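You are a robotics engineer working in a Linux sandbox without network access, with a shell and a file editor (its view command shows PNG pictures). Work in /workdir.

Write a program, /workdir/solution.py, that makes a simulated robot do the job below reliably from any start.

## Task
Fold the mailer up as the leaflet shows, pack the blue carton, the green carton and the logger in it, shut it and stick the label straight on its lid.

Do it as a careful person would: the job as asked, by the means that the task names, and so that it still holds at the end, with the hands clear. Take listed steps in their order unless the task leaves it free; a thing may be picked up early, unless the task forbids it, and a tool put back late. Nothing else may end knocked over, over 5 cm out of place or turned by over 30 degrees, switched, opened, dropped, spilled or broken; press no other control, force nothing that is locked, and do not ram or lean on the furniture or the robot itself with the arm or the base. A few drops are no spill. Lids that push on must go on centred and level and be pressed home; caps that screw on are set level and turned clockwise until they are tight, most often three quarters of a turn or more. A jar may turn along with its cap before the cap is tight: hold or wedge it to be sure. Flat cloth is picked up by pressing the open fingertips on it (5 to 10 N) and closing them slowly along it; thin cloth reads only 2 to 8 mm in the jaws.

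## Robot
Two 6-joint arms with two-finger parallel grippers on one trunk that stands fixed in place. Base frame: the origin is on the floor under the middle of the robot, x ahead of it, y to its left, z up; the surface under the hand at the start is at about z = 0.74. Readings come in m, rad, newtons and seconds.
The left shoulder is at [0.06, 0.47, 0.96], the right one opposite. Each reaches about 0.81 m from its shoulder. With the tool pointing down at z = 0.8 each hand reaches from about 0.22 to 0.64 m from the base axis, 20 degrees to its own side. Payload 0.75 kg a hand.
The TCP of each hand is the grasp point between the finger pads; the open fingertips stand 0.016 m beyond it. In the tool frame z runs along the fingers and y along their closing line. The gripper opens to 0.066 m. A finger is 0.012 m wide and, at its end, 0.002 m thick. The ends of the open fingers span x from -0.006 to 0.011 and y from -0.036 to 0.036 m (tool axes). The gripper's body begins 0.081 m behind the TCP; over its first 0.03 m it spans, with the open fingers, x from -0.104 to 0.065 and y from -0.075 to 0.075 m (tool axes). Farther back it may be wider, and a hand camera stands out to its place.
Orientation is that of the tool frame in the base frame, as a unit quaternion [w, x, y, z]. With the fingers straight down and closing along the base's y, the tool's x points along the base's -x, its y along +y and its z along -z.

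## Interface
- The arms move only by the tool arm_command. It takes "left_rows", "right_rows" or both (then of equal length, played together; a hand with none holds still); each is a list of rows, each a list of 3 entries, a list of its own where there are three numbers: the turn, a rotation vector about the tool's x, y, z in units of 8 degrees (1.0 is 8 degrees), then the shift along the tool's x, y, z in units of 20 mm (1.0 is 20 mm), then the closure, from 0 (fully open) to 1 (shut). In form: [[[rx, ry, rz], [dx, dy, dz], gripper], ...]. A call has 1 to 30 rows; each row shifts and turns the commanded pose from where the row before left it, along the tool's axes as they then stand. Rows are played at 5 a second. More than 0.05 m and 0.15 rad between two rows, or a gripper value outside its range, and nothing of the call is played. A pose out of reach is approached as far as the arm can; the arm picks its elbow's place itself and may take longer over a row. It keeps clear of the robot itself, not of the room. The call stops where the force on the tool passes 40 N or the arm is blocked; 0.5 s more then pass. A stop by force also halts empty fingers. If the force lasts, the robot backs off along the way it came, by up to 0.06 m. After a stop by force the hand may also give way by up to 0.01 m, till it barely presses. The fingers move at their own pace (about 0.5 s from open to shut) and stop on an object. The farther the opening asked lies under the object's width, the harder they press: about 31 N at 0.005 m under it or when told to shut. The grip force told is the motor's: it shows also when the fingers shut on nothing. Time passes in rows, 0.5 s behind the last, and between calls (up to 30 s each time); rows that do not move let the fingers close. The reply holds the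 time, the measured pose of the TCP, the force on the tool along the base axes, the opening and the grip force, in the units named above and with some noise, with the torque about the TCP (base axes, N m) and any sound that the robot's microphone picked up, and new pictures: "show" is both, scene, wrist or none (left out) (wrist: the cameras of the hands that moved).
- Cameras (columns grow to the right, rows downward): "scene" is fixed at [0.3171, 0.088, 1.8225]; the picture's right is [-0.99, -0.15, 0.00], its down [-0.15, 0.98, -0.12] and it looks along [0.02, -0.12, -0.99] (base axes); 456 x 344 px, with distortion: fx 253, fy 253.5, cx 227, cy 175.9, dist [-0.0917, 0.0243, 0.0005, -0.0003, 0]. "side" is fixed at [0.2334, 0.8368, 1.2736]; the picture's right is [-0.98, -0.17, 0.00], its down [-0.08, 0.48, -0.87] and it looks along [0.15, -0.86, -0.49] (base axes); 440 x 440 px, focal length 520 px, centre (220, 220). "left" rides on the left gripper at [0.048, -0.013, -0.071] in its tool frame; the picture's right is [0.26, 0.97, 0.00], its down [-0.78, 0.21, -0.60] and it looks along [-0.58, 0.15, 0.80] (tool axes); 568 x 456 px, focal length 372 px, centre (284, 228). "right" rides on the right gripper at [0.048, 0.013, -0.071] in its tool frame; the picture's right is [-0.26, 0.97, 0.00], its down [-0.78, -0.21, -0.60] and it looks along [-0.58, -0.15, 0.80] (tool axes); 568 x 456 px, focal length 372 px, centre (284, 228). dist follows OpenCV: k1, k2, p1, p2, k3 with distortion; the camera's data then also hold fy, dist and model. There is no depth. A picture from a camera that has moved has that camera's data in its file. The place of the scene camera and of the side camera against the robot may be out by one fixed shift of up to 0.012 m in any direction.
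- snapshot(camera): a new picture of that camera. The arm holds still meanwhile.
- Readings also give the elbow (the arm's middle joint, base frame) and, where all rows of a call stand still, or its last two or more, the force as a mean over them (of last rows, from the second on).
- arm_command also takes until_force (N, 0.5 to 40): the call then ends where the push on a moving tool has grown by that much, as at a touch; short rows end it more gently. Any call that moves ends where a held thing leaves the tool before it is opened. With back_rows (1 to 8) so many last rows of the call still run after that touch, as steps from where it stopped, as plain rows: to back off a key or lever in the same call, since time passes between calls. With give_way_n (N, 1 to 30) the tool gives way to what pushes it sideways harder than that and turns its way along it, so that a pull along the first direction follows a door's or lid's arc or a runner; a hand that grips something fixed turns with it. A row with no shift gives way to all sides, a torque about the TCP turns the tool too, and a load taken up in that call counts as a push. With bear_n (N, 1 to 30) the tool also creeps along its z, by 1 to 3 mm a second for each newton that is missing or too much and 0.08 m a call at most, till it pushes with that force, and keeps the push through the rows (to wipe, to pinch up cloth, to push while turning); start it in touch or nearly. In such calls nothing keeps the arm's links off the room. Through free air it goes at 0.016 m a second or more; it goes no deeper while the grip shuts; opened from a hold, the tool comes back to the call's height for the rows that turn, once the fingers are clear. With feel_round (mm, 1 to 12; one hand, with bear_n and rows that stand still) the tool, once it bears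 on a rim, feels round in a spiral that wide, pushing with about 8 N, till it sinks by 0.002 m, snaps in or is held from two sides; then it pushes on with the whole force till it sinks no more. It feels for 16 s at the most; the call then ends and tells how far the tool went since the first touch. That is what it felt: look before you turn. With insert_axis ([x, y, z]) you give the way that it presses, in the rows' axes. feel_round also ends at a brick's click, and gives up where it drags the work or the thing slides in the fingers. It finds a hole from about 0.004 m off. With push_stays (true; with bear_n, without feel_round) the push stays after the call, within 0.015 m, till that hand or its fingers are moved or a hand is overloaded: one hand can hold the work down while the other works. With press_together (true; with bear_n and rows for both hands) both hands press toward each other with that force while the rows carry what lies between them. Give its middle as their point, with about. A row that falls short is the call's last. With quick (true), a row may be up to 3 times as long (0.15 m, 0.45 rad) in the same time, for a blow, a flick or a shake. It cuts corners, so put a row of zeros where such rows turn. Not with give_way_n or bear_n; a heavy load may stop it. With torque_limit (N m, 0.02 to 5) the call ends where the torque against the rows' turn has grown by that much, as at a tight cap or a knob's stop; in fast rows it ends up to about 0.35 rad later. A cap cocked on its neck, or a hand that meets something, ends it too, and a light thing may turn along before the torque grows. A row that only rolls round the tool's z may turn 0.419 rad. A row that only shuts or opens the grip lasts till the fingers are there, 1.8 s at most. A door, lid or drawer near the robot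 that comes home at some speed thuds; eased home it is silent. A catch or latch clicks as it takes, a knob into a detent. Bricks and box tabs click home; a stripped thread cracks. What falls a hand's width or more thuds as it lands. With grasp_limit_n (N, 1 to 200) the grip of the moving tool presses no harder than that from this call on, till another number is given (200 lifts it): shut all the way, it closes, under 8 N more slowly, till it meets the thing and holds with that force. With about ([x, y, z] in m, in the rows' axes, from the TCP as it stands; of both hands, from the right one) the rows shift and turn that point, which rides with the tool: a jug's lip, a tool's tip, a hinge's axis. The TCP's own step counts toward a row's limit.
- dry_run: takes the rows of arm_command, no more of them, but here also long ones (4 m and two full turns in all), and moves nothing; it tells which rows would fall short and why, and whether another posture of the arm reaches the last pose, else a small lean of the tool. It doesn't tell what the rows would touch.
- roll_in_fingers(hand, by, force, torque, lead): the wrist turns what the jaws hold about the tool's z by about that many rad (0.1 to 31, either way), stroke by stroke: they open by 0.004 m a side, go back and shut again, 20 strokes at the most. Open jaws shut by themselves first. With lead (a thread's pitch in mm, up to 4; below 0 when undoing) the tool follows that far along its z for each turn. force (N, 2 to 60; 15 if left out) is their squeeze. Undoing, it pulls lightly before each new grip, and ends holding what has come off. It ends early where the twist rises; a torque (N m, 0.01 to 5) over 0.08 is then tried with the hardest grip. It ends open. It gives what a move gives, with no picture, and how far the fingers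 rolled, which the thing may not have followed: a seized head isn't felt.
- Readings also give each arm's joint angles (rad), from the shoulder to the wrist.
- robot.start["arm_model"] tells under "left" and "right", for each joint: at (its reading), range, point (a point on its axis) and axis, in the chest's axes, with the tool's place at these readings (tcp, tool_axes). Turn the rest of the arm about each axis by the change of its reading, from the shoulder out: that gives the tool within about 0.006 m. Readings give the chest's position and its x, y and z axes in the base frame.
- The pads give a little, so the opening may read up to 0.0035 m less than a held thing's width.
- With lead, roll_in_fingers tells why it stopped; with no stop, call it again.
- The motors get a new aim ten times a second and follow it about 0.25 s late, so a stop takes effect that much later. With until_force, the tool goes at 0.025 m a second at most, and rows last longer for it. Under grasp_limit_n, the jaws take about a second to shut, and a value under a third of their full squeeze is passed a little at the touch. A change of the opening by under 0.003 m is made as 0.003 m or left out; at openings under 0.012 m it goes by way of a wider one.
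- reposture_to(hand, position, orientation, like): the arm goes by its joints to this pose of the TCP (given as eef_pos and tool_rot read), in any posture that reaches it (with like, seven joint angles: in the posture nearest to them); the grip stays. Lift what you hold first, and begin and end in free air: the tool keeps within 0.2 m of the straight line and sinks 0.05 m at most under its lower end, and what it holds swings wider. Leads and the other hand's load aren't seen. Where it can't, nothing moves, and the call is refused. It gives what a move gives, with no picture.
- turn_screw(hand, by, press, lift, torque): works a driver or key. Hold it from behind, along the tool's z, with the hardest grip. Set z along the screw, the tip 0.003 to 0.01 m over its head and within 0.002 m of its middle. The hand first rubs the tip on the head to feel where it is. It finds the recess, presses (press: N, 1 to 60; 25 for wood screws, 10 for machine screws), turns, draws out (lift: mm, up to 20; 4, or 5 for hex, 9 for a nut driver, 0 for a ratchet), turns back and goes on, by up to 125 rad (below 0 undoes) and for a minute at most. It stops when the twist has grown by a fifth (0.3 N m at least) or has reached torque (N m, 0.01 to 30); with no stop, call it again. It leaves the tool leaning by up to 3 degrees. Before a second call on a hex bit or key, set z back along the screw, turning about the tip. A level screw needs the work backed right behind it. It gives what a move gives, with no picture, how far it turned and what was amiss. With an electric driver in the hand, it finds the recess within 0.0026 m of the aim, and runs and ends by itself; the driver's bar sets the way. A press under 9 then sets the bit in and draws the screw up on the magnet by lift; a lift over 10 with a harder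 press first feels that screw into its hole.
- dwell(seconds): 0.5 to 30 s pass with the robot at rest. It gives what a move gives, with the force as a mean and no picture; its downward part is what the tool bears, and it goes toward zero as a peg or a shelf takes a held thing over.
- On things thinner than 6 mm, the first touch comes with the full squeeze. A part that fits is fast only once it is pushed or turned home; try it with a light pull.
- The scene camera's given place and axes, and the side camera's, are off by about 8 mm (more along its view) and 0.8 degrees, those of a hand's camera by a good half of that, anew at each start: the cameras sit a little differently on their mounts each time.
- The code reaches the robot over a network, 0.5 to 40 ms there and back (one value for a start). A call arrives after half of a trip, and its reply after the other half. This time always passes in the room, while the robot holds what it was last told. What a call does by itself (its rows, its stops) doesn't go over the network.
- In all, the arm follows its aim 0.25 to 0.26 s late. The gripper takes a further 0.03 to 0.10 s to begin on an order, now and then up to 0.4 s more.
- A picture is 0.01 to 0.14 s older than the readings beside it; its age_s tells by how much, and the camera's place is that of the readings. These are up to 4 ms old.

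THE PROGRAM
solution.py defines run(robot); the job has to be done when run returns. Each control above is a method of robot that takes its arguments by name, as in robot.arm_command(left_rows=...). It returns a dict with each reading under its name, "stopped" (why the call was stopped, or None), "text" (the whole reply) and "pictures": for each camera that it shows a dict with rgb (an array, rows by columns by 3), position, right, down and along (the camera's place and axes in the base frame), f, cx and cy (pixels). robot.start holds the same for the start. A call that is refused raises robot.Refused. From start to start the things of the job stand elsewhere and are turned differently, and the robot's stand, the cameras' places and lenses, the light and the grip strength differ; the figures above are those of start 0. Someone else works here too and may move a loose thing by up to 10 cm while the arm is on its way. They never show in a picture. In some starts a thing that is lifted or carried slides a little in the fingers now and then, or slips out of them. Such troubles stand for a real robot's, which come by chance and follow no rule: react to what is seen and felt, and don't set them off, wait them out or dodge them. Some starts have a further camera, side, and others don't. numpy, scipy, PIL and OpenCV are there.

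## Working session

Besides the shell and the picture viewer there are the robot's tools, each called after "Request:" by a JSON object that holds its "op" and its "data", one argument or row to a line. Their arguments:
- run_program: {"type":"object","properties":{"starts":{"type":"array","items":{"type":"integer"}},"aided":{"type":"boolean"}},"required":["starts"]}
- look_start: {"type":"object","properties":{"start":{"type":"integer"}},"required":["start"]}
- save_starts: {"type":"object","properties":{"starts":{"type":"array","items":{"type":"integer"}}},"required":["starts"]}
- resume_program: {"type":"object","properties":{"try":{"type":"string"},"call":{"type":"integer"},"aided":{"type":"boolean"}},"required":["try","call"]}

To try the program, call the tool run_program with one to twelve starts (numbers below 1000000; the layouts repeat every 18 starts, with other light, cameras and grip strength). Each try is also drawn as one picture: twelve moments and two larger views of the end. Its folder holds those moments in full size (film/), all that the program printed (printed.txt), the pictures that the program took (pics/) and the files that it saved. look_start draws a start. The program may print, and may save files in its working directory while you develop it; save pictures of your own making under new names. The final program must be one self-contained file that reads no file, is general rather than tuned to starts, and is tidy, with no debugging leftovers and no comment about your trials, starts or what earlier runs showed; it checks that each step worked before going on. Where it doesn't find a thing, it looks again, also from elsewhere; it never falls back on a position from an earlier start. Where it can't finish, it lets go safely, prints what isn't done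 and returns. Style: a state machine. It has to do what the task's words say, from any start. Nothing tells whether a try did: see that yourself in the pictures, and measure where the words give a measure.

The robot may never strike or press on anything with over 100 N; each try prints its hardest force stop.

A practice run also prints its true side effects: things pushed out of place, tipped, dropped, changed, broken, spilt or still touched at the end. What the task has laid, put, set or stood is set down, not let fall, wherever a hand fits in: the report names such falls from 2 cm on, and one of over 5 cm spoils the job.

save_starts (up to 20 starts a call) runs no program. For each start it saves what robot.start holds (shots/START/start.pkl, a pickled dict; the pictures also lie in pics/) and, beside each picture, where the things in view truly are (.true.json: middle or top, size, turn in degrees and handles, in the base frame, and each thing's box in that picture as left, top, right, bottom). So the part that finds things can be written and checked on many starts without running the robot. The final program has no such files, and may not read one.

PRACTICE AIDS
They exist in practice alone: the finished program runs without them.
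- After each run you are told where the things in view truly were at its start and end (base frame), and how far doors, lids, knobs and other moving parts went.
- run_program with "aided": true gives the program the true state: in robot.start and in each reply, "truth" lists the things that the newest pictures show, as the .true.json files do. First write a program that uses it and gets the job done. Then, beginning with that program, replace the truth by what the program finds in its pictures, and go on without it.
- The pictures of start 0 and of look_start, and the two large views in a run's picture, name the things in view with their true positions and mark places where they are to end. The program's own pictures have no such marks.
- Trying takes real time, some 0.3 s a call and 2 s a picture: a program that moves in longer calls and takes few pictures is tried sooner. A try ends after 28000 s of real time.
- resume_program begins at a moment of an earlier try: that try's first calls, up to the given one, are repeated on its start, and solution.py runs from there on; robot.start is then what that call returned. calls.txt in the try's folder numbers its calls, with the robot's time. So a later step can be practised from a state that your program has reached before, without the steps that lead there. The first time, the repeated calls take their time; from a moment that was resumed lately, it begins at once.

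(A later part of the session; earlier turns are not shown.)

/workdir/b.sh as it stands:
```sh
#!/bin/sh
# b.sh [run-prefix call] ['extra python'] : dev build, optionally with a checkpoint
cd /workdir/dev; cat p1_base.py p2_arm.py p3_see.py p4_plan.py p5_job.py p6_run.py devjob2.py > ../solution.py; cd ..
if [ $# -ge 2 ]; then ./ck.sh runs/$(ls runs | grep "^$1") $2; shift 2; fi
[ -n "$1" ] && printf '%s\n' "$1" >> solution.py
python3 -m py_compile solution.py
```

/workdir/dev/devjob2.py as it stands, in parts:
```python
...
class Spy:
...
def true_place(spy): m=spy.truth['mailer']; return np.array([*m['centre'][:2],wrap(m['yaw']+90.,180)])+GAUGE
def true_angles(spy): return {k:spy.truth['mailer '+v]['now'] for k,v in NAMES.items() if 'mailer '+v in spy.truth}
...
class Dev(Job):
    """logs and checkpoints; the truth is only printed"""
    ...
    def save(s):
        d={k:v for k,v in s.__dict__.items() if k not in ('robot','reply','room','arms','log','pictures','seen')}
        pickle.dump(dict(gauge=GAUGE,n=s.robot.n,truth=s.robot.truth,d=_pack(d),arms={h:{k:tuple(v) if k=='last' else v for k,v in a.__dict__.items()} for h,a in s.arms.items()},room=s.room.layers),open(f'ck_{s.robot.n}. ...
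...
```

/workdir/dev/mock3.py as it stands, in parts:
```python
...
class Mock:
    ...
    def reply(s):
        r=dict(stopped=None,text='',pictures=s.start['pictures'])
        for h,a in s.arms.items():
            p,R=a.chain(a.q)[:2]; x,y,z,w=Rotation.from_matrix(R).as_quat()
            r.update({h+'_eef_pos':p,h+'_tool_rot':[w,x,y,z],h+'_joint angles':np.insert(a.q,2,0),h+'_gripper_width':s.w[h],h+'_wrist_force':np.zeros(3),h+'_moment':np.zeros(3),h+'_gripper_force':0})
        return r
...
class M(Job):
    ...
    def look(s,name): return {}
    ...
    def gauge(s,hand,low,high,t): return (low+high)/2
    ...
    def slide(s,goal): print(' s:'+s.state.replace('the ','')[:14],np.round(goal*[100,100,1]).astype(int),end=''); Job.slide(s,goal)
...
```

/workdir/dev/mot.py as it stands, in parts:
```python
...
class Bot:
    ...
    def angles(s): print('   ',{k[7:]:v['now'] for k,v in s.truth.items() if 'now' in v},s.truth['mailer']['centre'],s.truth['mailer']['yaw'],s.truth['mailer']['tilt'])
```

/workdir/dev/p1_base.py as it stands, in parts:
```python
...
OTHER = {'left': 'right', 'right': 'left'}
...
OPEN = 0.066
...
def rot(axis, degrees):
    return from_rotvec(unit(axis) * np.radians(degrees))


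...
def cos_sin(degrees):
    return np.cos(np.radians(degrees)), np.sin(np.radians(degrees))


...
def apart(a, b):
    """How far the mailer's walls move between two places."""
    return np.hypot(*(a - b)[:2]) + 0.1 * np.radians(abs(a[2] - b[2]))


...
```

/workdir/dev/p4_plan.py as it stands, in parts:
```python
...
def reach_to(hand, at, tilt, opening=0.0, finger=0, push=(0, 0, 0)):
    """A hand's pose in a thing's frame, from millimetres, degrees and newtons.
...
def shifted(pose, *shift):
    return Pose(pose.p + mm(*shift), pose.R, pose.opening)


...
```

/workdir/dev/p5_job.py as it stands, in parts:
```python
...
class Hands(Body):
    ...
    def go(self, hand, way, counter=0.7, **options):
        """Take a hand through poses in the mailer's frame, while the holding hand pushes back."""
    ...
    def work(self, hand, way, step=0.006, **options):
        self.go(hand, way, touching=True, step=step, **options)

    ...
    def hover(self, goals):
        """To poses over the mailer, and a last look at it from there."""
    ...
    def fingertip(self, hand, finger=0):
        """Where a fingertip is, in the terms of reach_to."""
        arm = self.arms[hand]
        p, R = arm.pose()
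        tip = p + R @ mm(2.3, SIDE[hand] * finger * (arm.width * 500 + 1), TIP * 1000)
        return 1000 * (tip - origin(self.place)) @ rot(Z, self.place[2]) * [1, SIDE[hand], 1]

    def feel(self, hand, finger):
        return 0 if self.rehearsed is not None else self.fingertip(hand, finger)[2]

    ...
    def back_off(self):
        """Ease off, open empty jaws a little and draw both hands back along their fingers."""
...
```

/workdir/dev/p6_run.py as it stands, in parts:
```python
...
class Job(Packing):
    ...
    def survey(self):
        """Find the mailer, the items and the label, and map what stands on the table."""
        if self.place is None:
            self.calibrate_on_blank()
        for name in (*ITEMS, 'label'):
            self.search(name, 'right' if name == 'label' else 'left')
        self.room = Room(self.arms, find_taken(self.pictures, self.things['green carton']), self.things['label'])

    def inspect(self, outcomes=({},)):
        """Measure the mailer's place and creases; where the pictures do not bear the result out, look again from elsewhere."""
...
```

```bash
cd /workdir; sed -n '/slide/,$p' runs/075_start58/out.txt | cut -c1-100 | head -32; cat > dev/e51.py <<'E'
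def pry2(self,edge,outward,top,force,hand,back=61,press0=18):
        spin, finger = (0, -1) if outward[1] else (90, -outward[0])
        at = (*(np.array(edge) - back * np.array(outward)), 2.5)
        def pose(lean, width=66, order=66, press=press0, lift=0):
            return reach_to(hand, np.add(at, lift * Z), (lean * outward[1], -lean * outward[0], spin), width, finger,
                            (0, 0, -press))._replace(opening=order / 1000)
        def show(tag):
            self.look('scene'); self.look(OTHER[hand]); a=true_angles(self.robot); arm=self.arms[hand]; R=rot(Z,self.place[2]).T@arm.pose()[1]
            print('    ',tag,'planted',self.fingertip(hand,finger),'free',self.fingertip(hand,-finger),'w %.1f'%(arm.width*1000),'g %.0f'%self.reply[hand+'_gripper_force'],'roll %.1f'%np.degrees(R[2,0]),'F',arm.force@rot(Z,self.place[2]),
                  {k:a[k] for k in (('tuck','lid') if outward[0]>0 else ('front',))},((true_place(self.robot)-self.place)*[1000,1000,0])@rot(Z,self.place[2]))
        self.hover({hand: pose(0, press=0, lift=75)})
        self.go(hand, [pose(5.5, press=0, lift=14)])
        self.work(hand, [pose(5.5, press=press, lift=3.7) for press in (0, 12)], step=0.004)
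        table = self.feel(hand, -finger); show('table')
        self.work(hand, [pose(5.5, press=0, lift=6), pose(0, press=0, lift=4), pose(0, press=0), pose(0, press=12)], step=0.004); show('card')
        skim = np.degrees(np.clip(self.feel(hand, finger) - table, 2, 3.4) / 68) - 0.3
        level = skim - 0.3
        self.work(hand, [pose(level)], rest=1)
        level += np.clip(skim - np.degrees((self.feel(hand, finger) - self.feel(hand, -finger)) / 68), -0.5, 0.5)
        self.work(hand, [pose(level), pose(level, 63, 60), pose(level, 60.5, 52)], rest=4, grasp_limit_n=force); show('shut')
        width = self.gauge(hand, 55, 65, 'the finger missed the edge')
        for ts in ((1,2),(3,4),(7,),(11,),(16,),(22,),(top,)):
            way = [pose(level - t, width - 7 * (1 - cos_sin(t)[0]), 46) for t in ts]
            self.work(hand, way, turn=0.04); show(ts[-1])
            if self.arms[hand].width<0.049: break
        eased = way[-1]._replace(push=way[-1].push / 2)
        opened = eased._replace(opening=OPEN)
        self.work(hand, [eased, opened], rest=1)
        self.work(hand, [shifted(opened, 0, 0, 0), shifted(opened, 0, 0, 70)], step=0.025, grasp_limit_n=200)
def goto(s,*goals):
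    for goal in goals:
        goal=np.array(goal)/[1000,1000,1]
        for _ in range(3):
            if apart(goal,s.place)<0.012: break
            try: s.slide(goal)
            except Setback as e: print(e); s.back_off()
            s.inspect()
def run2(robot):
    job=s=Dev(Spy(robot)); t0=time.time(); x=round(job.robot.truth['mailer']['centre'][0]*100)
    try:
        job.survey(); job.inspect(); job.state='x'
        if x==26: goto(s,(340,50,10),(395,58,40)); hand='left'
        else: goto(s,(330,-85,-20)); hand='right'
        job.save()
        for k in range(2):
            try: pry2(s,(263,40),(1,0),32,11,hand)
            except Setback as e: print(e); s.back_off()
            s.inspect([{'tuck':a} for a in (15,0,5,10,20)])
            if s.angles['tuck']>3: break
        goto(s,(395,0,0))
        pry2(s,(-108.8,75),(-1,0),38,10,'left')
    except Exception: print(traceback.format_exc()[-700:])
    pickle.dump(job.log,open('log.pkl','wb')); print('calls',job.robot.n,'real %.0f s'%(time.time()-t0))
TAIL=1
E
./b.sh "$(cat dev/e51.py)"
```

```text
  slide [389. -17. -38.]
      44 l tip [21.5 80.3  4.2] err [1.5 0.4 0.8] F [ 4.4 -5.4 14.6] w 0.0
      44 r tip [19.7 80.6  2.3] err [-0.3  0.6 -1. ] F [ 0.8  1.  11.5] w 0.0
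      45 l tip [27.1 87.1  3.9] err [ 0.1 -2.1  0.6] F [-10.4   7.   16.4] w 0.0
      45 r tip [22.5 73.3  2.1] err [-3.5  2.3 -1.1] F [-10.4 -11.9  18.1] w 0.0
      46 l tip [34.3 97.3  3.9] err [ 0.1 -1.1  0.6] F [-10.4   6.2  15.6] w 0.0
      46 r tip [27.7 62.5  2.6] err [-4.2  0.8 -0.7] F [-10.   -7.6  15.2] w 0.0
      47 l tip [ 42.1 107.2   3.7] err [ 0.8 -0.4  0.4] F [-9.5  5.8 16.4] w 0.0
      47 r tip [34.5 53.   2.3] err [-3.4  0.6 -1. ] F [-10.2  -8.1  14.9] w 0.0
      48 l tip [ 49.  116.4   3.5] err [ 0.7 -0.4  0.2] F [-11.1   6.9  15.9] w 0.0
      48 r tip [41.6 43.6  2.4] err [-2.3  0.4 -0.9] F [-9.7 -7.8 14.8] w 0.0
      49 l tip [ 55.3 125.8   3.6] err [ 0.  -0.2  0.3] F [-11.7   7.5  15.5] w 0.0
      49 r tip [48.6 34.3  2.3] err [-1.3  0.3 -1. ] F [-10.5  -9.7  16.3] w 0.0
      50 l tip [ 62.6 134.6   3.4] err [ 0.2 -0.6  0.1] F [-11.9   7.   17.7] w 0.0
      50 r tip [55.1 26.   2.3] err [-0.9  1.2 -1. ] F [-10.9  -8.5  14.7] w 0.0
      51 l tip [ 62.9 135.    3.4] err [ 0.5 -0.2  0.1] F [-4.3  0.3 16. ] w 0.0
      51 r tip [56.  25.5  2.9] err [ 0.   0.7 -0.4] F [-9.  -5.1 11.9] w 0.0
      52 l tip [21.6 79.2 73.9] err [ 1.5 -0.8  0.7] F [ 1.   0.1 -6.4] w 0.0
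      52 r tip [18.  79.2 73.4] err [-2.  -0.8  0.1] F [-0.5  0.6 -5.2] w 0.0
  [56]  | [385.7 -20.8 -40.1] [-0.6 -0.6 -0.1] 
      61 r tip [234.9  38.7   2.9] err [-1.  -1.2 -0. ] F [ 7.1  4.1 19. ] w 65.5
      62 r tip [232.6  39.4   2.2] err [-3.2 -0.5 -0.3] F [ 1.3  1.  18. ] w 65.8
      63 r tip [232.7  39.7   1.1] err [-3.2 -0.3 -0.4] F [-8.5 -4.  23.1] w 66.0
      64 r tip [230.5  41.    1.5] err [-2.6  1.1 -0.1] F [12.4  6.7  9.2] w 62.3
      66 r tip [222.3  41.2  14. ] err [-6.9  1.2 -4.5] F [ 0.2  1.1 21.8] w 44.2
      67 r tip [229.4  41.3  20. ] err [0.2 1.2 1.5] F [-1.3 -2.5  2.3] w 65.5
      68 r tip [227.9  39.8  89.3] err [-1.2 -0.2  0.8] F [ 1.2  1.6 -5.2] w 66.0
  [72] tuck=9(10) | [384.6 -19.  -40.5] [ 0.3 -0.8 -0.5] 
calls 72 real 136 s
```

Request:
{"op": "run_program", "data": {
  "starts": [64,57],
  "aided": true
}}

```text
start 64: the program ran to its end; ended at 282 s after 246 calls; force stops 0; side effects: none; picture: runs/076_start64/film.png
truly, at the start (base frame, m): mailer middle [0.258, 0.022, 0.741], turned -75.0 degrees; blue carton middle [0.256, 0.35, 0.763], turned 116.0 degrees; mailer inside top [0.262, 0.023, 0.743], turned -75.0 degrees; green carton middle [0.324, 0.382, 0.758], turned 116.0 degrees; logger middle [0.389, 0.413, 0.757], turned 116.0 degrees; label middle [0.335, -0.298, 0.815], turned -75.0 degrees; mailer back wall middle [0.337, 0.044, 0.741], turned to -0.0 degrees (shut 90.0, open 0.0); mailer right outer wall middle [0.29, -0.097, 0.741], turned to -0.0 degrees (shut 90.0, open 0.0); mailer right back ear middle [0.366, -0.069, 0.741], turned to 0.0 degrees (shut 90.0, open 0.0); mailer front wall middle [0.18, 0.001, 0.741], turned to 0.0 degrees (shut 90.0, open 0.0); mailer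 right wall top middle [0.299, -0.127, 0.741], turned to 0.0 degrees (shut 90.0, open 0.0); mailer right front ear middle [0.211, -0.111, 0.741], turned to -0.0 degrees (shut 90.0, open 0.0); mailer lid middle [0.414, 0.064, 0.741], turned to -0.0 degrees (shut 90.0, open 0.0); sample board middle [0.324, 0.382, 0.744], turned 116.0 degrees; mailer left outer wall middle [0.226, 0.141, 0.741], turned to -0.0 degrees (shut 90.0, open 0.0); mailer left back ear middle [0.305, 0.155, 0.741], turned to 0.0 degrees (shut 90.0, open 0.0)
truly, at the end (base frame, m): mailer middle [0.401, -0.004, 0.741], turned -88.0 degrees; blue carton middle [0.256, 0.35, 0.763], turned 116.0 degrees; mailer inside top [0.405, -0.004, 0.743], turned -88.0 degrees; green carton middle [0.324, 0.382, 0.758], turned 116.0 degrees; logger middle [0.389, 0.413, 0.757], turned 116.0 degrees; label middle [0.335, -0.298, 0.815], turned -75.0 degrees; mailer left front ear middle [0.318, 0.109, 0.749], turned to 0.0 degrees (shut 90.0, open 0.0); mailer front wall middle [0.321, -0.007, 0.749], turned to 15.7 degrees (shut 90.0, open 0.0); mailer left outer wall middle [0.397, 0.12, 0.742], turned to 0.2 degrees (shut 90.0, open 0.0); mailer left wall top middle [0.396, 0.15, 0.742], turned to 0.0 degrees (shut 90.0, open 0.0); mailer left inner wall middle [0.395, 0.181, 0.742], turned to -0.0 degrees (shut 90.0, open 0.0); mailer left back ear middle [0.477, 0.115, 0.742], turned to 0.2 degrees (shut 90.0, open 0.0); mailer back wall middle [0.483, -0.001, 0.742], turned to 1.2 degrees (shut 90.0, open 0.0); mailer right front ear middle [0.326, -0.123, 0.749], turned to 0.2 degrees (shut 90.0, open 0.0); mailer right outer wall middle [0.405, -0.127, 0.742], turned to 0.1 degrees (shut 90.0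, open 0.0); mailer left lid wing middle [0.56, 0.106, 0.745], turned to 0.3 degrees (shut 90.0, open 0.0)
truly, parts that move: mailer back wall turns from 90 (shut) to 0 (open) degrees: -0 at the start, -0.1 to 1.2 on the way, 1.2 at the end; mailer right outer wall turns from 90 (shut) to 0 (open) degrees: -0 at the start, -0 to 0.3 on the way, 0.1 at the end; mailer right back ear turns from 90 (shut) to 0 (open) degrees: 0 at the start, 0 to 0.4 on the way, 0.4 at the end; mailer front wall turns from 90 (shut) to 0 (open) degrees: 0 at the start, 0 to 41.4 on the way, 15.7 at the end; mailer right wall top turns from 90 (shut) to 0 (open) degrees: 0 at the start, 0 to 0.4 on the way, 0.3 at the end; mailer right front ear turns from 90 (shut) to 0 (open) degrees: -0 at the start, -0 to 0.2 on the way, 0.2 at the end; mailer lid turns from 90 (shut) to 0 (open) degrees: -0 at the start, -0.1 to 1.4 on the way, 1.3 at the end; mailer left outer wall turns from 90 (shut) to 0 (open) degrees: -0 at the start, -0 to 0.2 on the way, 0.2 at the end
calls 246 real 452 s

start 57: the program ran to its end; ended at 191 s after 158 calls; force stops 0; side effects: none; picture: runs/076_start57/film.png
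truly, at the start (base frame, m): mailer middle [0.365, -0.014, 0.741], turned -116.0 degrees; blue carton middle [0.33, 0.344, 0.763], turned 72.0 degrees; mailer inside top [0.368, -0.016, 0.743], turned -116.0 degrees; green carton middle [0.401, 0.321, 0.758], turned 72.0 degrees; logger middle [0.469, 0.298, 0.757], turned 72.0 degrees; label middle [0.451, -0.387, 0.815], turned -75.0 degrees; mailer right outer wall middle [0.31, -0.125, 0.741], turned to -0.0 degrees (shut 90.0, open 0.0); sample board middle [0.401, 0.321, 0.744], turned 72.0 degrees; mailer right wall top middle [0.296, -0.153, 0.741], turned to 0.0 degrees (shut 90.0, open 0.0); mailer right back ear middle [0.385, -0.154, 0.741], turned to 0.0 degrees (shut 90.0, open 0.0); mailer left inner wall middle [0.447, 0.151, 0.741], turned to 0.0 degrees (shut 90.0, open 0.0); mailer left front ear middle [0.345, 0.125, 0.741], turned to -0.0 degrees (shut 90.0, open 0.0); mailer right front ear middle [0.241, -0.083, 0.741], turned to -0.0 degrees (shut 90.0, open 0.0); mailer left wall top middle [0.434, 0.124, 0.741], turned to 0.0 degrees (shut 90.0, open 0.0); mailer back wall middle [0.438, -0.051, 0.741], turned to -0.0 degrees (shut 90.0, open 0.0); mailer right inner wall middle [0.282, -0.18, 0.741], turned to 0.0 degrees (shut 90.0, open 0.0)
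truly, at the end (base frame, m): mailer middle [0.402, -0.006, 0.742], turned -91.0 degrees; blue carton middle [0.33, 0.344, 0.763], turned 72.0 degrees; mailer inside top [0.406, -0.007, 0.743], turned -91.0 degrees; green carton middle [0.401, 0.321, 0.758], turned 72.0 degrees; logger middle [0.469, 0.298, 0.757], turned 72.0 degrees; label middle [0.451, -0.387, 0.815], turned -75.0 degrees; mailer left front ear middle [0.324, 0.11, 0.748], turned to 0.1 degrees (shut 90.0, open 0.0); mailer front wall middle [0.322, -0.006, 0.748], turned to 13.4 degrees (shut 90.0, open 0.0); mailer left outer wall middle [0.403, 0.117, 0.742], turned to 0.2 degrees (shut 90.0, open 0.0); mailer left wall top middle [0.404, 0.148, 0.742], turned to -0.0 degrees (shut 90.0, open 0.0); mailer left inner wall middle [0.404, 0.178, 0.742], turned to -0.0 degrees (shut 90.0, open 0.0); mailer left back ear middle [0.483, 0.109, 0.742], turned to 0.0 degrees (shut 90.0, open 0.0); mailer back wall middle [0.484, -0.007, 0.742], turned to -0.2 degrees (shut 90.0, open 0.0); mailer right front ear middle [0.321, -0.122, 0.748], turned to 0.0 degrees (shut 90.0, open 0.0); mailer right outer wall middle [0.401, -0.13, 0.742], turned to 0.2 degrees (shut 90.0, open 0.0); mailer left lid wing middle [0.565, 0.096, 0.742], turned to 0.2 degrees (shut 90.0, open 0.0)
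truly, parts that move: mailer right outer wall turns from 90 (shut) to 0 (open) degrees: -0 at the start, -0 to 0.2 on the way, 0.2 at the end; mailer right wall top turns from 90 (shut) to 0 (open) degrees: 0 at the start, 0 to 0 on the way, -0 at the end; mailer right back ear turns from 90 (shut) to 0 (open) degrees: 0 at the start, 0 to 0.1 on the way, 0 at the end; mailer left inner wall turns from 90 (shut) to 0 (open) degrees: 0 at the start, 0 to 0 on the way, -0 at the end; mailer left front ear turns from 90 (shut) to 0 (open) degrees: -0 at the start, -0 to 0.1 on the way, 0.1 at the end; mailer right front ear turns from 90 (shut) to 0 (open) degrees: -0 at the start, -0 to -0 on the way, 0 at the end; mailer left wall top turns from 90 (shut) to 0 (open) degrees: 0 at the start, 0 to 0 on the way, -0 at the end; mailer back wall turns from 90 (shut) to 0 (open) degrees: -0 at the start, -0.2 to -0 on the way, -0.2 at the end
calls 158 real 293 s
```

```bash
cd /workdir; for n in 64 57; do tail -n +7 runs/076_start$n/out.txt | sed -e 's/  */ /g' | cut -c1-170; done
```

```text
 slide [340. 50. 10.]
 [58] | [341. 53.3 9.7] [-0.3 -1.2 -0.3] 
 slide [395. 58. 40.]
the right hand cannot reach [ 0.5 -0. 0.8]
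 [80] | [389.1 62.1 34.2] [ 0.8 -0.4 0.2] AGAIN
 slide [395. 58. 40.]
the right hand cannot reach [0.5 0. 0.8]
 [90] | [388.7 63. 34.3] [ 0.4 -0.5 -0.7] 
 slide [395. 58. 40.]
the right hand cannot reach [0.5 0. 0.8]
 [101] | [392.5 62.1 35.8] [ 0.2 -0.4 -0.2] 
 table planted [203.5 40.1 5.9] free [270.6 40.4 0. ] w 65.4 g 0 roll -0.1 F [-3.1 5.2 18.7] {'tuck': 0.1, 'lid': -0.0} [0.1 0.5 0. ]
 card planted [202.5 40.7 2.7] free [269.9 40.9 2.5] w 65.4 g 0 roll -0.1 F [ 2.9 -3. 21. ] {'tuck': 0.3, 'lid': -0.0} [0.1 0.5 0. ]
 shut planted [202.8 40.6 3. ] free [263.4 40.8 0.7] w 58.6 g 11 roll -0.0 F [ 8.2 -12.9 12.1] {'tuck': 0.5, 'lid': -0.0} [0.1 0.5 0. ]
 2 planted [202.9 40.5 2.7] free [263.5 40.8 2.3] w 58.6 g 10 roll -0.2 F [ 8. -13.5 11.1] {'tuck': 2.7, 'lid': -0.0} [0.1 0.5 0. ]
 4 planted [202.7 40.4 2.7] free [263.3 40.8 4.6] w 58.6 g 10 roll -0.1 F [ 9.2 -13.9 12.7] {'tuck': 5.2, 'lid': -0.0} [0.1 0.5 0. ]
 7 planted [202.7 41.3 2.7] free [262.8 41.7 7.7] w 58.3 g 10 roll -0.5 F [ 7.7 -13.3 12.2] {'tuck': 8.9, 'lid': -0.0} [0.1 0.5 0. ]
 11 planted [202.4 41.2 2.6] free [261.7 41.6 11.7] w 58.0 g 8 roll -0.3 F [ 7.2 -12.9 11.2] {'tuck': 13.7, 'lid': -0.0} [0.1 0.5 0. ]
 16 planted [205.2 42.3 3.2] free [260.2 42.5 16.5] w 54.6 g 7 roll -0.2 F [ 7.9 -11. 11.8] {'tuck': 19.0, 'lid': -0.0} [0.1 0.5 0. ]
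 22 planted [209.8 44.2 2.7] free [254.9 44.9 18.8] w 45.9 g 0 roll 0.0 F [ 6.4 -12.7 10.9] {'tuck': 3.3, 'lid': -0.1} [-2.7 0. 0. ]
 [139] | [386.7 54.8 36.6] [ 0.4 -0.7 -0.4] 
 table planted [202.5 38. 5.9] free [269.4 37.5 -0. ] w 65.1 g 0 roll -0.2 F [-4.5 7.6 18.5] {'tuck': 3.4, 'lid': -0.0} [0.2 0.8 0. ]
 card planted [202.4 38.3 2.5] free [269.8 38.3 2.3] w 65.4 g 0 roll -0.4 F [ 3.5 -5.5 20.6] {'tuck': 3.4, 'lid': -0.1} [0.2 0.8 0. ]
 shut planted [201.7 39.7 2.9] free [262.5 39.9 1. ] w 58.9 g 10 roll -0.5 F [ 4.9 -7.3 10.9] {'tuck': 3.7, 'lid': -0.0} [0.2 0.8 0. ]
 2 planted [201.8 39.7 2.7] free [262.4 40. 2.8] w 58.6 g 10 roll -0.3 F [ 7.1 -13.4 12. ] {'tuck': 6.0, 'lid': -0.0} [0.2 0.8 0. ]
 4 planted [201.8 39.6 2.7] free [262.3 39.9 4.8] w 58.6 g 10 roll -0.4 F [ 7.3 -12.6 11.2] {'tuck': 8.4, 'lid': -0.0} [0.2 0.8 0. ]
 7 planted [201.3 39.9 2.9] free [261.4 40.4 8.2] w 58.3 g 10 roll -0.2 F [ 6.1 -13.2 12.8] {'tuck': 12.1, 'lid': -0.0} [0.2 0.8 0. ]
 11 planted [201.9 39.9 2.8] free [261.2 40.3 12.1] w 58.0 g 11 roll -0.5 F [ 6. -13.8 11.2] {'tuck': 16.7, 'lid': -0.0} [0.2 0.8 0. ]
 16 planted [201.9 40.6 2.6] free [259.5 41.1 16.4] w 57.3 g 9 roll -0.2 F [ 4.9 -12.5 12.5] {'tuck': 22.3, 'lid': -0.0} [-0.6 1.4 0. ]
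 22 planted [206.8 42.3 3. ] free [251.8 42.7 19.3] w 45.9 g 0 roll -0.0 F [ 2.2 -4.6 9.6] {'tuck': 7.8, 'lid': -0.0} [-3.4 1. 0. ]
 [177] tuck=6(8) | [380.7 48.8 37.2] [ 0.4 -0.7 0.2] 
 slide [395. 0. 0.]
 [196] | [396.6 2.4 6.5] [-0.7 -1.1 -0.5] 
 slide [395. 0. 0.]
 [209] | [395.8 -1.1 1.2] [-0.5 -0.6 -0.8] 
 table planted [-48.9 76.3 4.7] free [-116. 76.3 -1.5] w 65.4 g 0 roll 0.0 F [-0.1 0.7 16.9] {'front': 0.2} [0.5 0.6 0. ]
 card planted [-46.5 77.3 1.4] free [-114.5 77.3 1. ] w 66.0 g 0 roll 0.1 F [-1.2 3.2 17.1] {'front': 0.2} [0.5 0.6 0. ]
 shut planted [-46.4 77.1 1.2] free [-108.8 77.2 -1.2] w 60.5 g 8 roll 0.4 F [-1.1 1.8 24.3] {'front': 0.4} [0.5 0.6 0. ]
 2 planted [-46.5 77.1 1.2] free [-109. 77.2 1. ] w 60.5 g 8 roll 0.1 F [-4.5 8.1 23. ] {'front': 2.5} [0.5 0.6 0. ]
 4 planted [-46.7 77.1 1.2] free [-108.8 77.1 3.4] w 60.1 g 9 roll 0.4 F [-5. 7. 22.8] {'front': 5.0} [0.5 0.6 0. ]
 7 planted [-46.6 77. 1.3] free [-108.5 77.1 6.6] w 60.1 g 8 roll 0.4 F [-5.9 9.5 23.7] {'front': 8.2} [0.5 0.6 0. ]
 11 planted [-46.6 76.9 1.3] free [-107.7 77. 10.9] w 59.8 g 8 roll 0.4 F [-6.9 9.4 24.3] {'front': 12.6} [0.5 0.6 0. ]
 16 planted [-46.8 76.6 1.5] free [-106.5 76.6 15.9] w 59.5 g 8 roll 0.3 F [-7. 10.2 24. ] {'front': 17.7} [0.5 0.6 0. ]
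 22 planted [-46.7 76.6 1.8] free [-104.5 76.6 22. ] w 59.2 g 9 roll 0.2 F [-8. 11. 25.8] {'front': 24.2} [0.5 0.6 0. ]
 38 planted [-47.9 75.9 2.1] free [-95.3 76. 36.2] w 56.4 g 7 roll 0.2 F [-11.8 14.3 28.2] {'front': 41.4} [0.5 0.6 0. ]
calls 246 real 452 s
 [41] | [366. -14.2 -26.5] [-0.1 -0. -0.5] 
 slide [330. -85. -20.]
 [58] | [334.9 -77.8 -21.4] [ 0.8 0.4 -0.4] 
 table planted [203.1 40.7 5.3] free [269.8 41.1 -0.9] w 65.0 g 0 roll 0.2 F [-2.8 -2.9 19.4] {'tuck': -0.0, 'lid': 0.1} [-0.6 -0.7 0. ]
 card planted [201.4 39.2 1.9] free [269.1 39. 1.7] w 65.7 g 0 roll 0.2 F [ 2.2 0.5 21.1] {'tuck': 0.2, 'lid': -0.0} [-0.6 -0.7 0. ]
 shut planted [201.7 39.1 2.2] free [263. 39. -0.2] w 59.3 g 10 roll -0.1 F [ 9. 9.9 12.3] {'tuck': 0.7, 'lid': -0.0} [-0.6 -0.7 0. ]
 2 planted [201.3 39.4 2.1] free [262.6 39.4 2.1] w 59.3 g 9 roll -0.1 F [ 9.7 11.9 11. ] {'tuck': 3.4, 'lid': -0.0} [-0.6 -0.7 0. ]
 4 planted [200.6 40. 2.2] free [261.9 40.2 3.9] w 59.3 g 9 roll 0.0 F [10.7 12.9 10.6] {'tuck': 5.4, 'lid': -0.0} [-0.6 -0.7 0. ]
 7 planted [199.9 40.6 2. ] free [261. 41.1 7. ] w 59.3 g 9 roll -0.1 F [ 9. 10.9 11. ] {'tuck': 9.2, 'lid': -0.0} [-1.9 -0.1 0. ]
 11 planted [200.2 40.7 2.2] free [260.1 41.1 10.9] w 58.5 g 9 roll -0.0 F [ 9.3 11.6 11.2] {'tuck': 13.5, 'lid': -0.0} [-1.9 -0.1 0. ]
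 16 planted [200.4 40.6 2.4] free [259. 41.1 16. ] w 58.1 g 8 roll -0.0 F [ 7.6 10.3 11.5] {'tuck': 19.5, 'lid': -0.0} [-1.9 -0.1 0. ]
 22 planted [202. 40.9 2.3] free [247.9 41. 18.5] w 46.7 g 0 roll 0.3 F [ 4.4 8.3 12.7] {'tuck': 4.8, 'lid': -0.0} [-0.6 -0.7 0. ]
 [96] tuck=4(5) | [332. -75.8 -22.1] [-0.1 0.4 -0.1] 
 slide [395. 0. 0.]
 [121] | [394.2 -3. -0.3] [ 0.2 0.2 -0.3] 
 table planted [-48.8 75.9 5.5] free [-115.5 75.7 -0.8] w 65.0 g 0 roll -0.0 F [ 1.2 0.6 15.6] {'front': -0.0} [-0.2 -0.2 0. ]
 card planted [-47.1 76.2 2. ] free [-114.8 76.2 1.8] w 65.7 g 0 roll -0.1 F [-0.9 1.3 18.6] {'front': 0.0} [-0.2 -0.2 0. ]
 shut planted [-46.9 76.1 1.7] free [-108.9 75.9 -0.6] w 60.0 g 9 roll 0.7 F [-5.5 7.8 23.4] {'front': 0.3} [-0.2 -0.2 0. ]
 2 planted [-47.1 76.2 2.1] free [-109.1 75.8 1.6] w 60.0 g 9 roll 0.1 F [-5.6 7.7 24.1] {'front': 2.1} [-0.2 -0.2 0. ]
 4 planted [-47. 75.8 1.9] free [-108.7 75.7 3.6] w 59.7 g 9 roll 0.4 F [-4.9 8. 23.5] {'front': 4.3} [-0.2 -0.2 0. ]
 7 planted [-47.4 75.9 2.1] free [-108.8 75.7 7.2] w 59.7 g 8 roll 0.4 F [-6.4 9.4 24.5] {'front': 7.7} [-0.2 -0.2 0. ]
 11 planted [-47. 75.9 1.9] free [-107.6 75.6 11.2] w 59.3 g 9 roll 0.3 F [-7.4 10.5 24.5] {'front': 12.1} [-0.2 -0.2 0. ]
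 16 planted [-47.1 75.7 2. ] free [-106.8 75.4 16.3] w 59.3 g 9 roll 0.2 F [-7. 8.9 24.4] {'front': 17.3} [-0.2 -0.2 0. ]
 22 planted [-47.1 75.5 2.3] free [-104.2 75.2 22.3] w 58.5 g 9 roll 0.1 F [-4.2 6.5 24.3] {'front': 23.8} [-0.2 -0.2 0. ]
 38 planted [-51.8 74.3 2.8] free [-96.7 74.4 35. ] w 53.2 g 7 roll -0.0 F [-9.2 9.7 26.4] {'front': 38.3} [ 0.8 -0.2 0. ]
calls 158 real 293 s
```

```bash
cd /workdir; ls; wc -l dev/p*.py
```

```text
__pycache__
b.sh
ck.sh
dev
mk.sh
mkx.sh
pics
runs
shots
solution.py
start0
v
   177 dev/p1_base.py
   124 dev/p1_old.py
   141 dev/p1_v2.py
   258 dev/p2_arm.py
   189 dev/p2_old.py
   256 dev/p3_old.py
   448 dev/p3_see.py
   272 dev/p3_v1.py
   275 dev/p3_v2.py
   111 dev/p4_plan.py
   106 dev/p4_v2.py
   102 dev/p4_v3.py
   486 dev/p5_job.py
   453 dev/p5_v1.py
   458 dev/p5_v2.py
   472 dev/p5_v3.py
   486 dev/p5_v4.py
   417 dev/p6_run.py
   245 dev/p6_v1.py
   271 dev/p6_v2.py
   267 dev/p6_v3.py
   404 dev/p6_v4.py
     5 dev/p7_main.py
  6423 total
```

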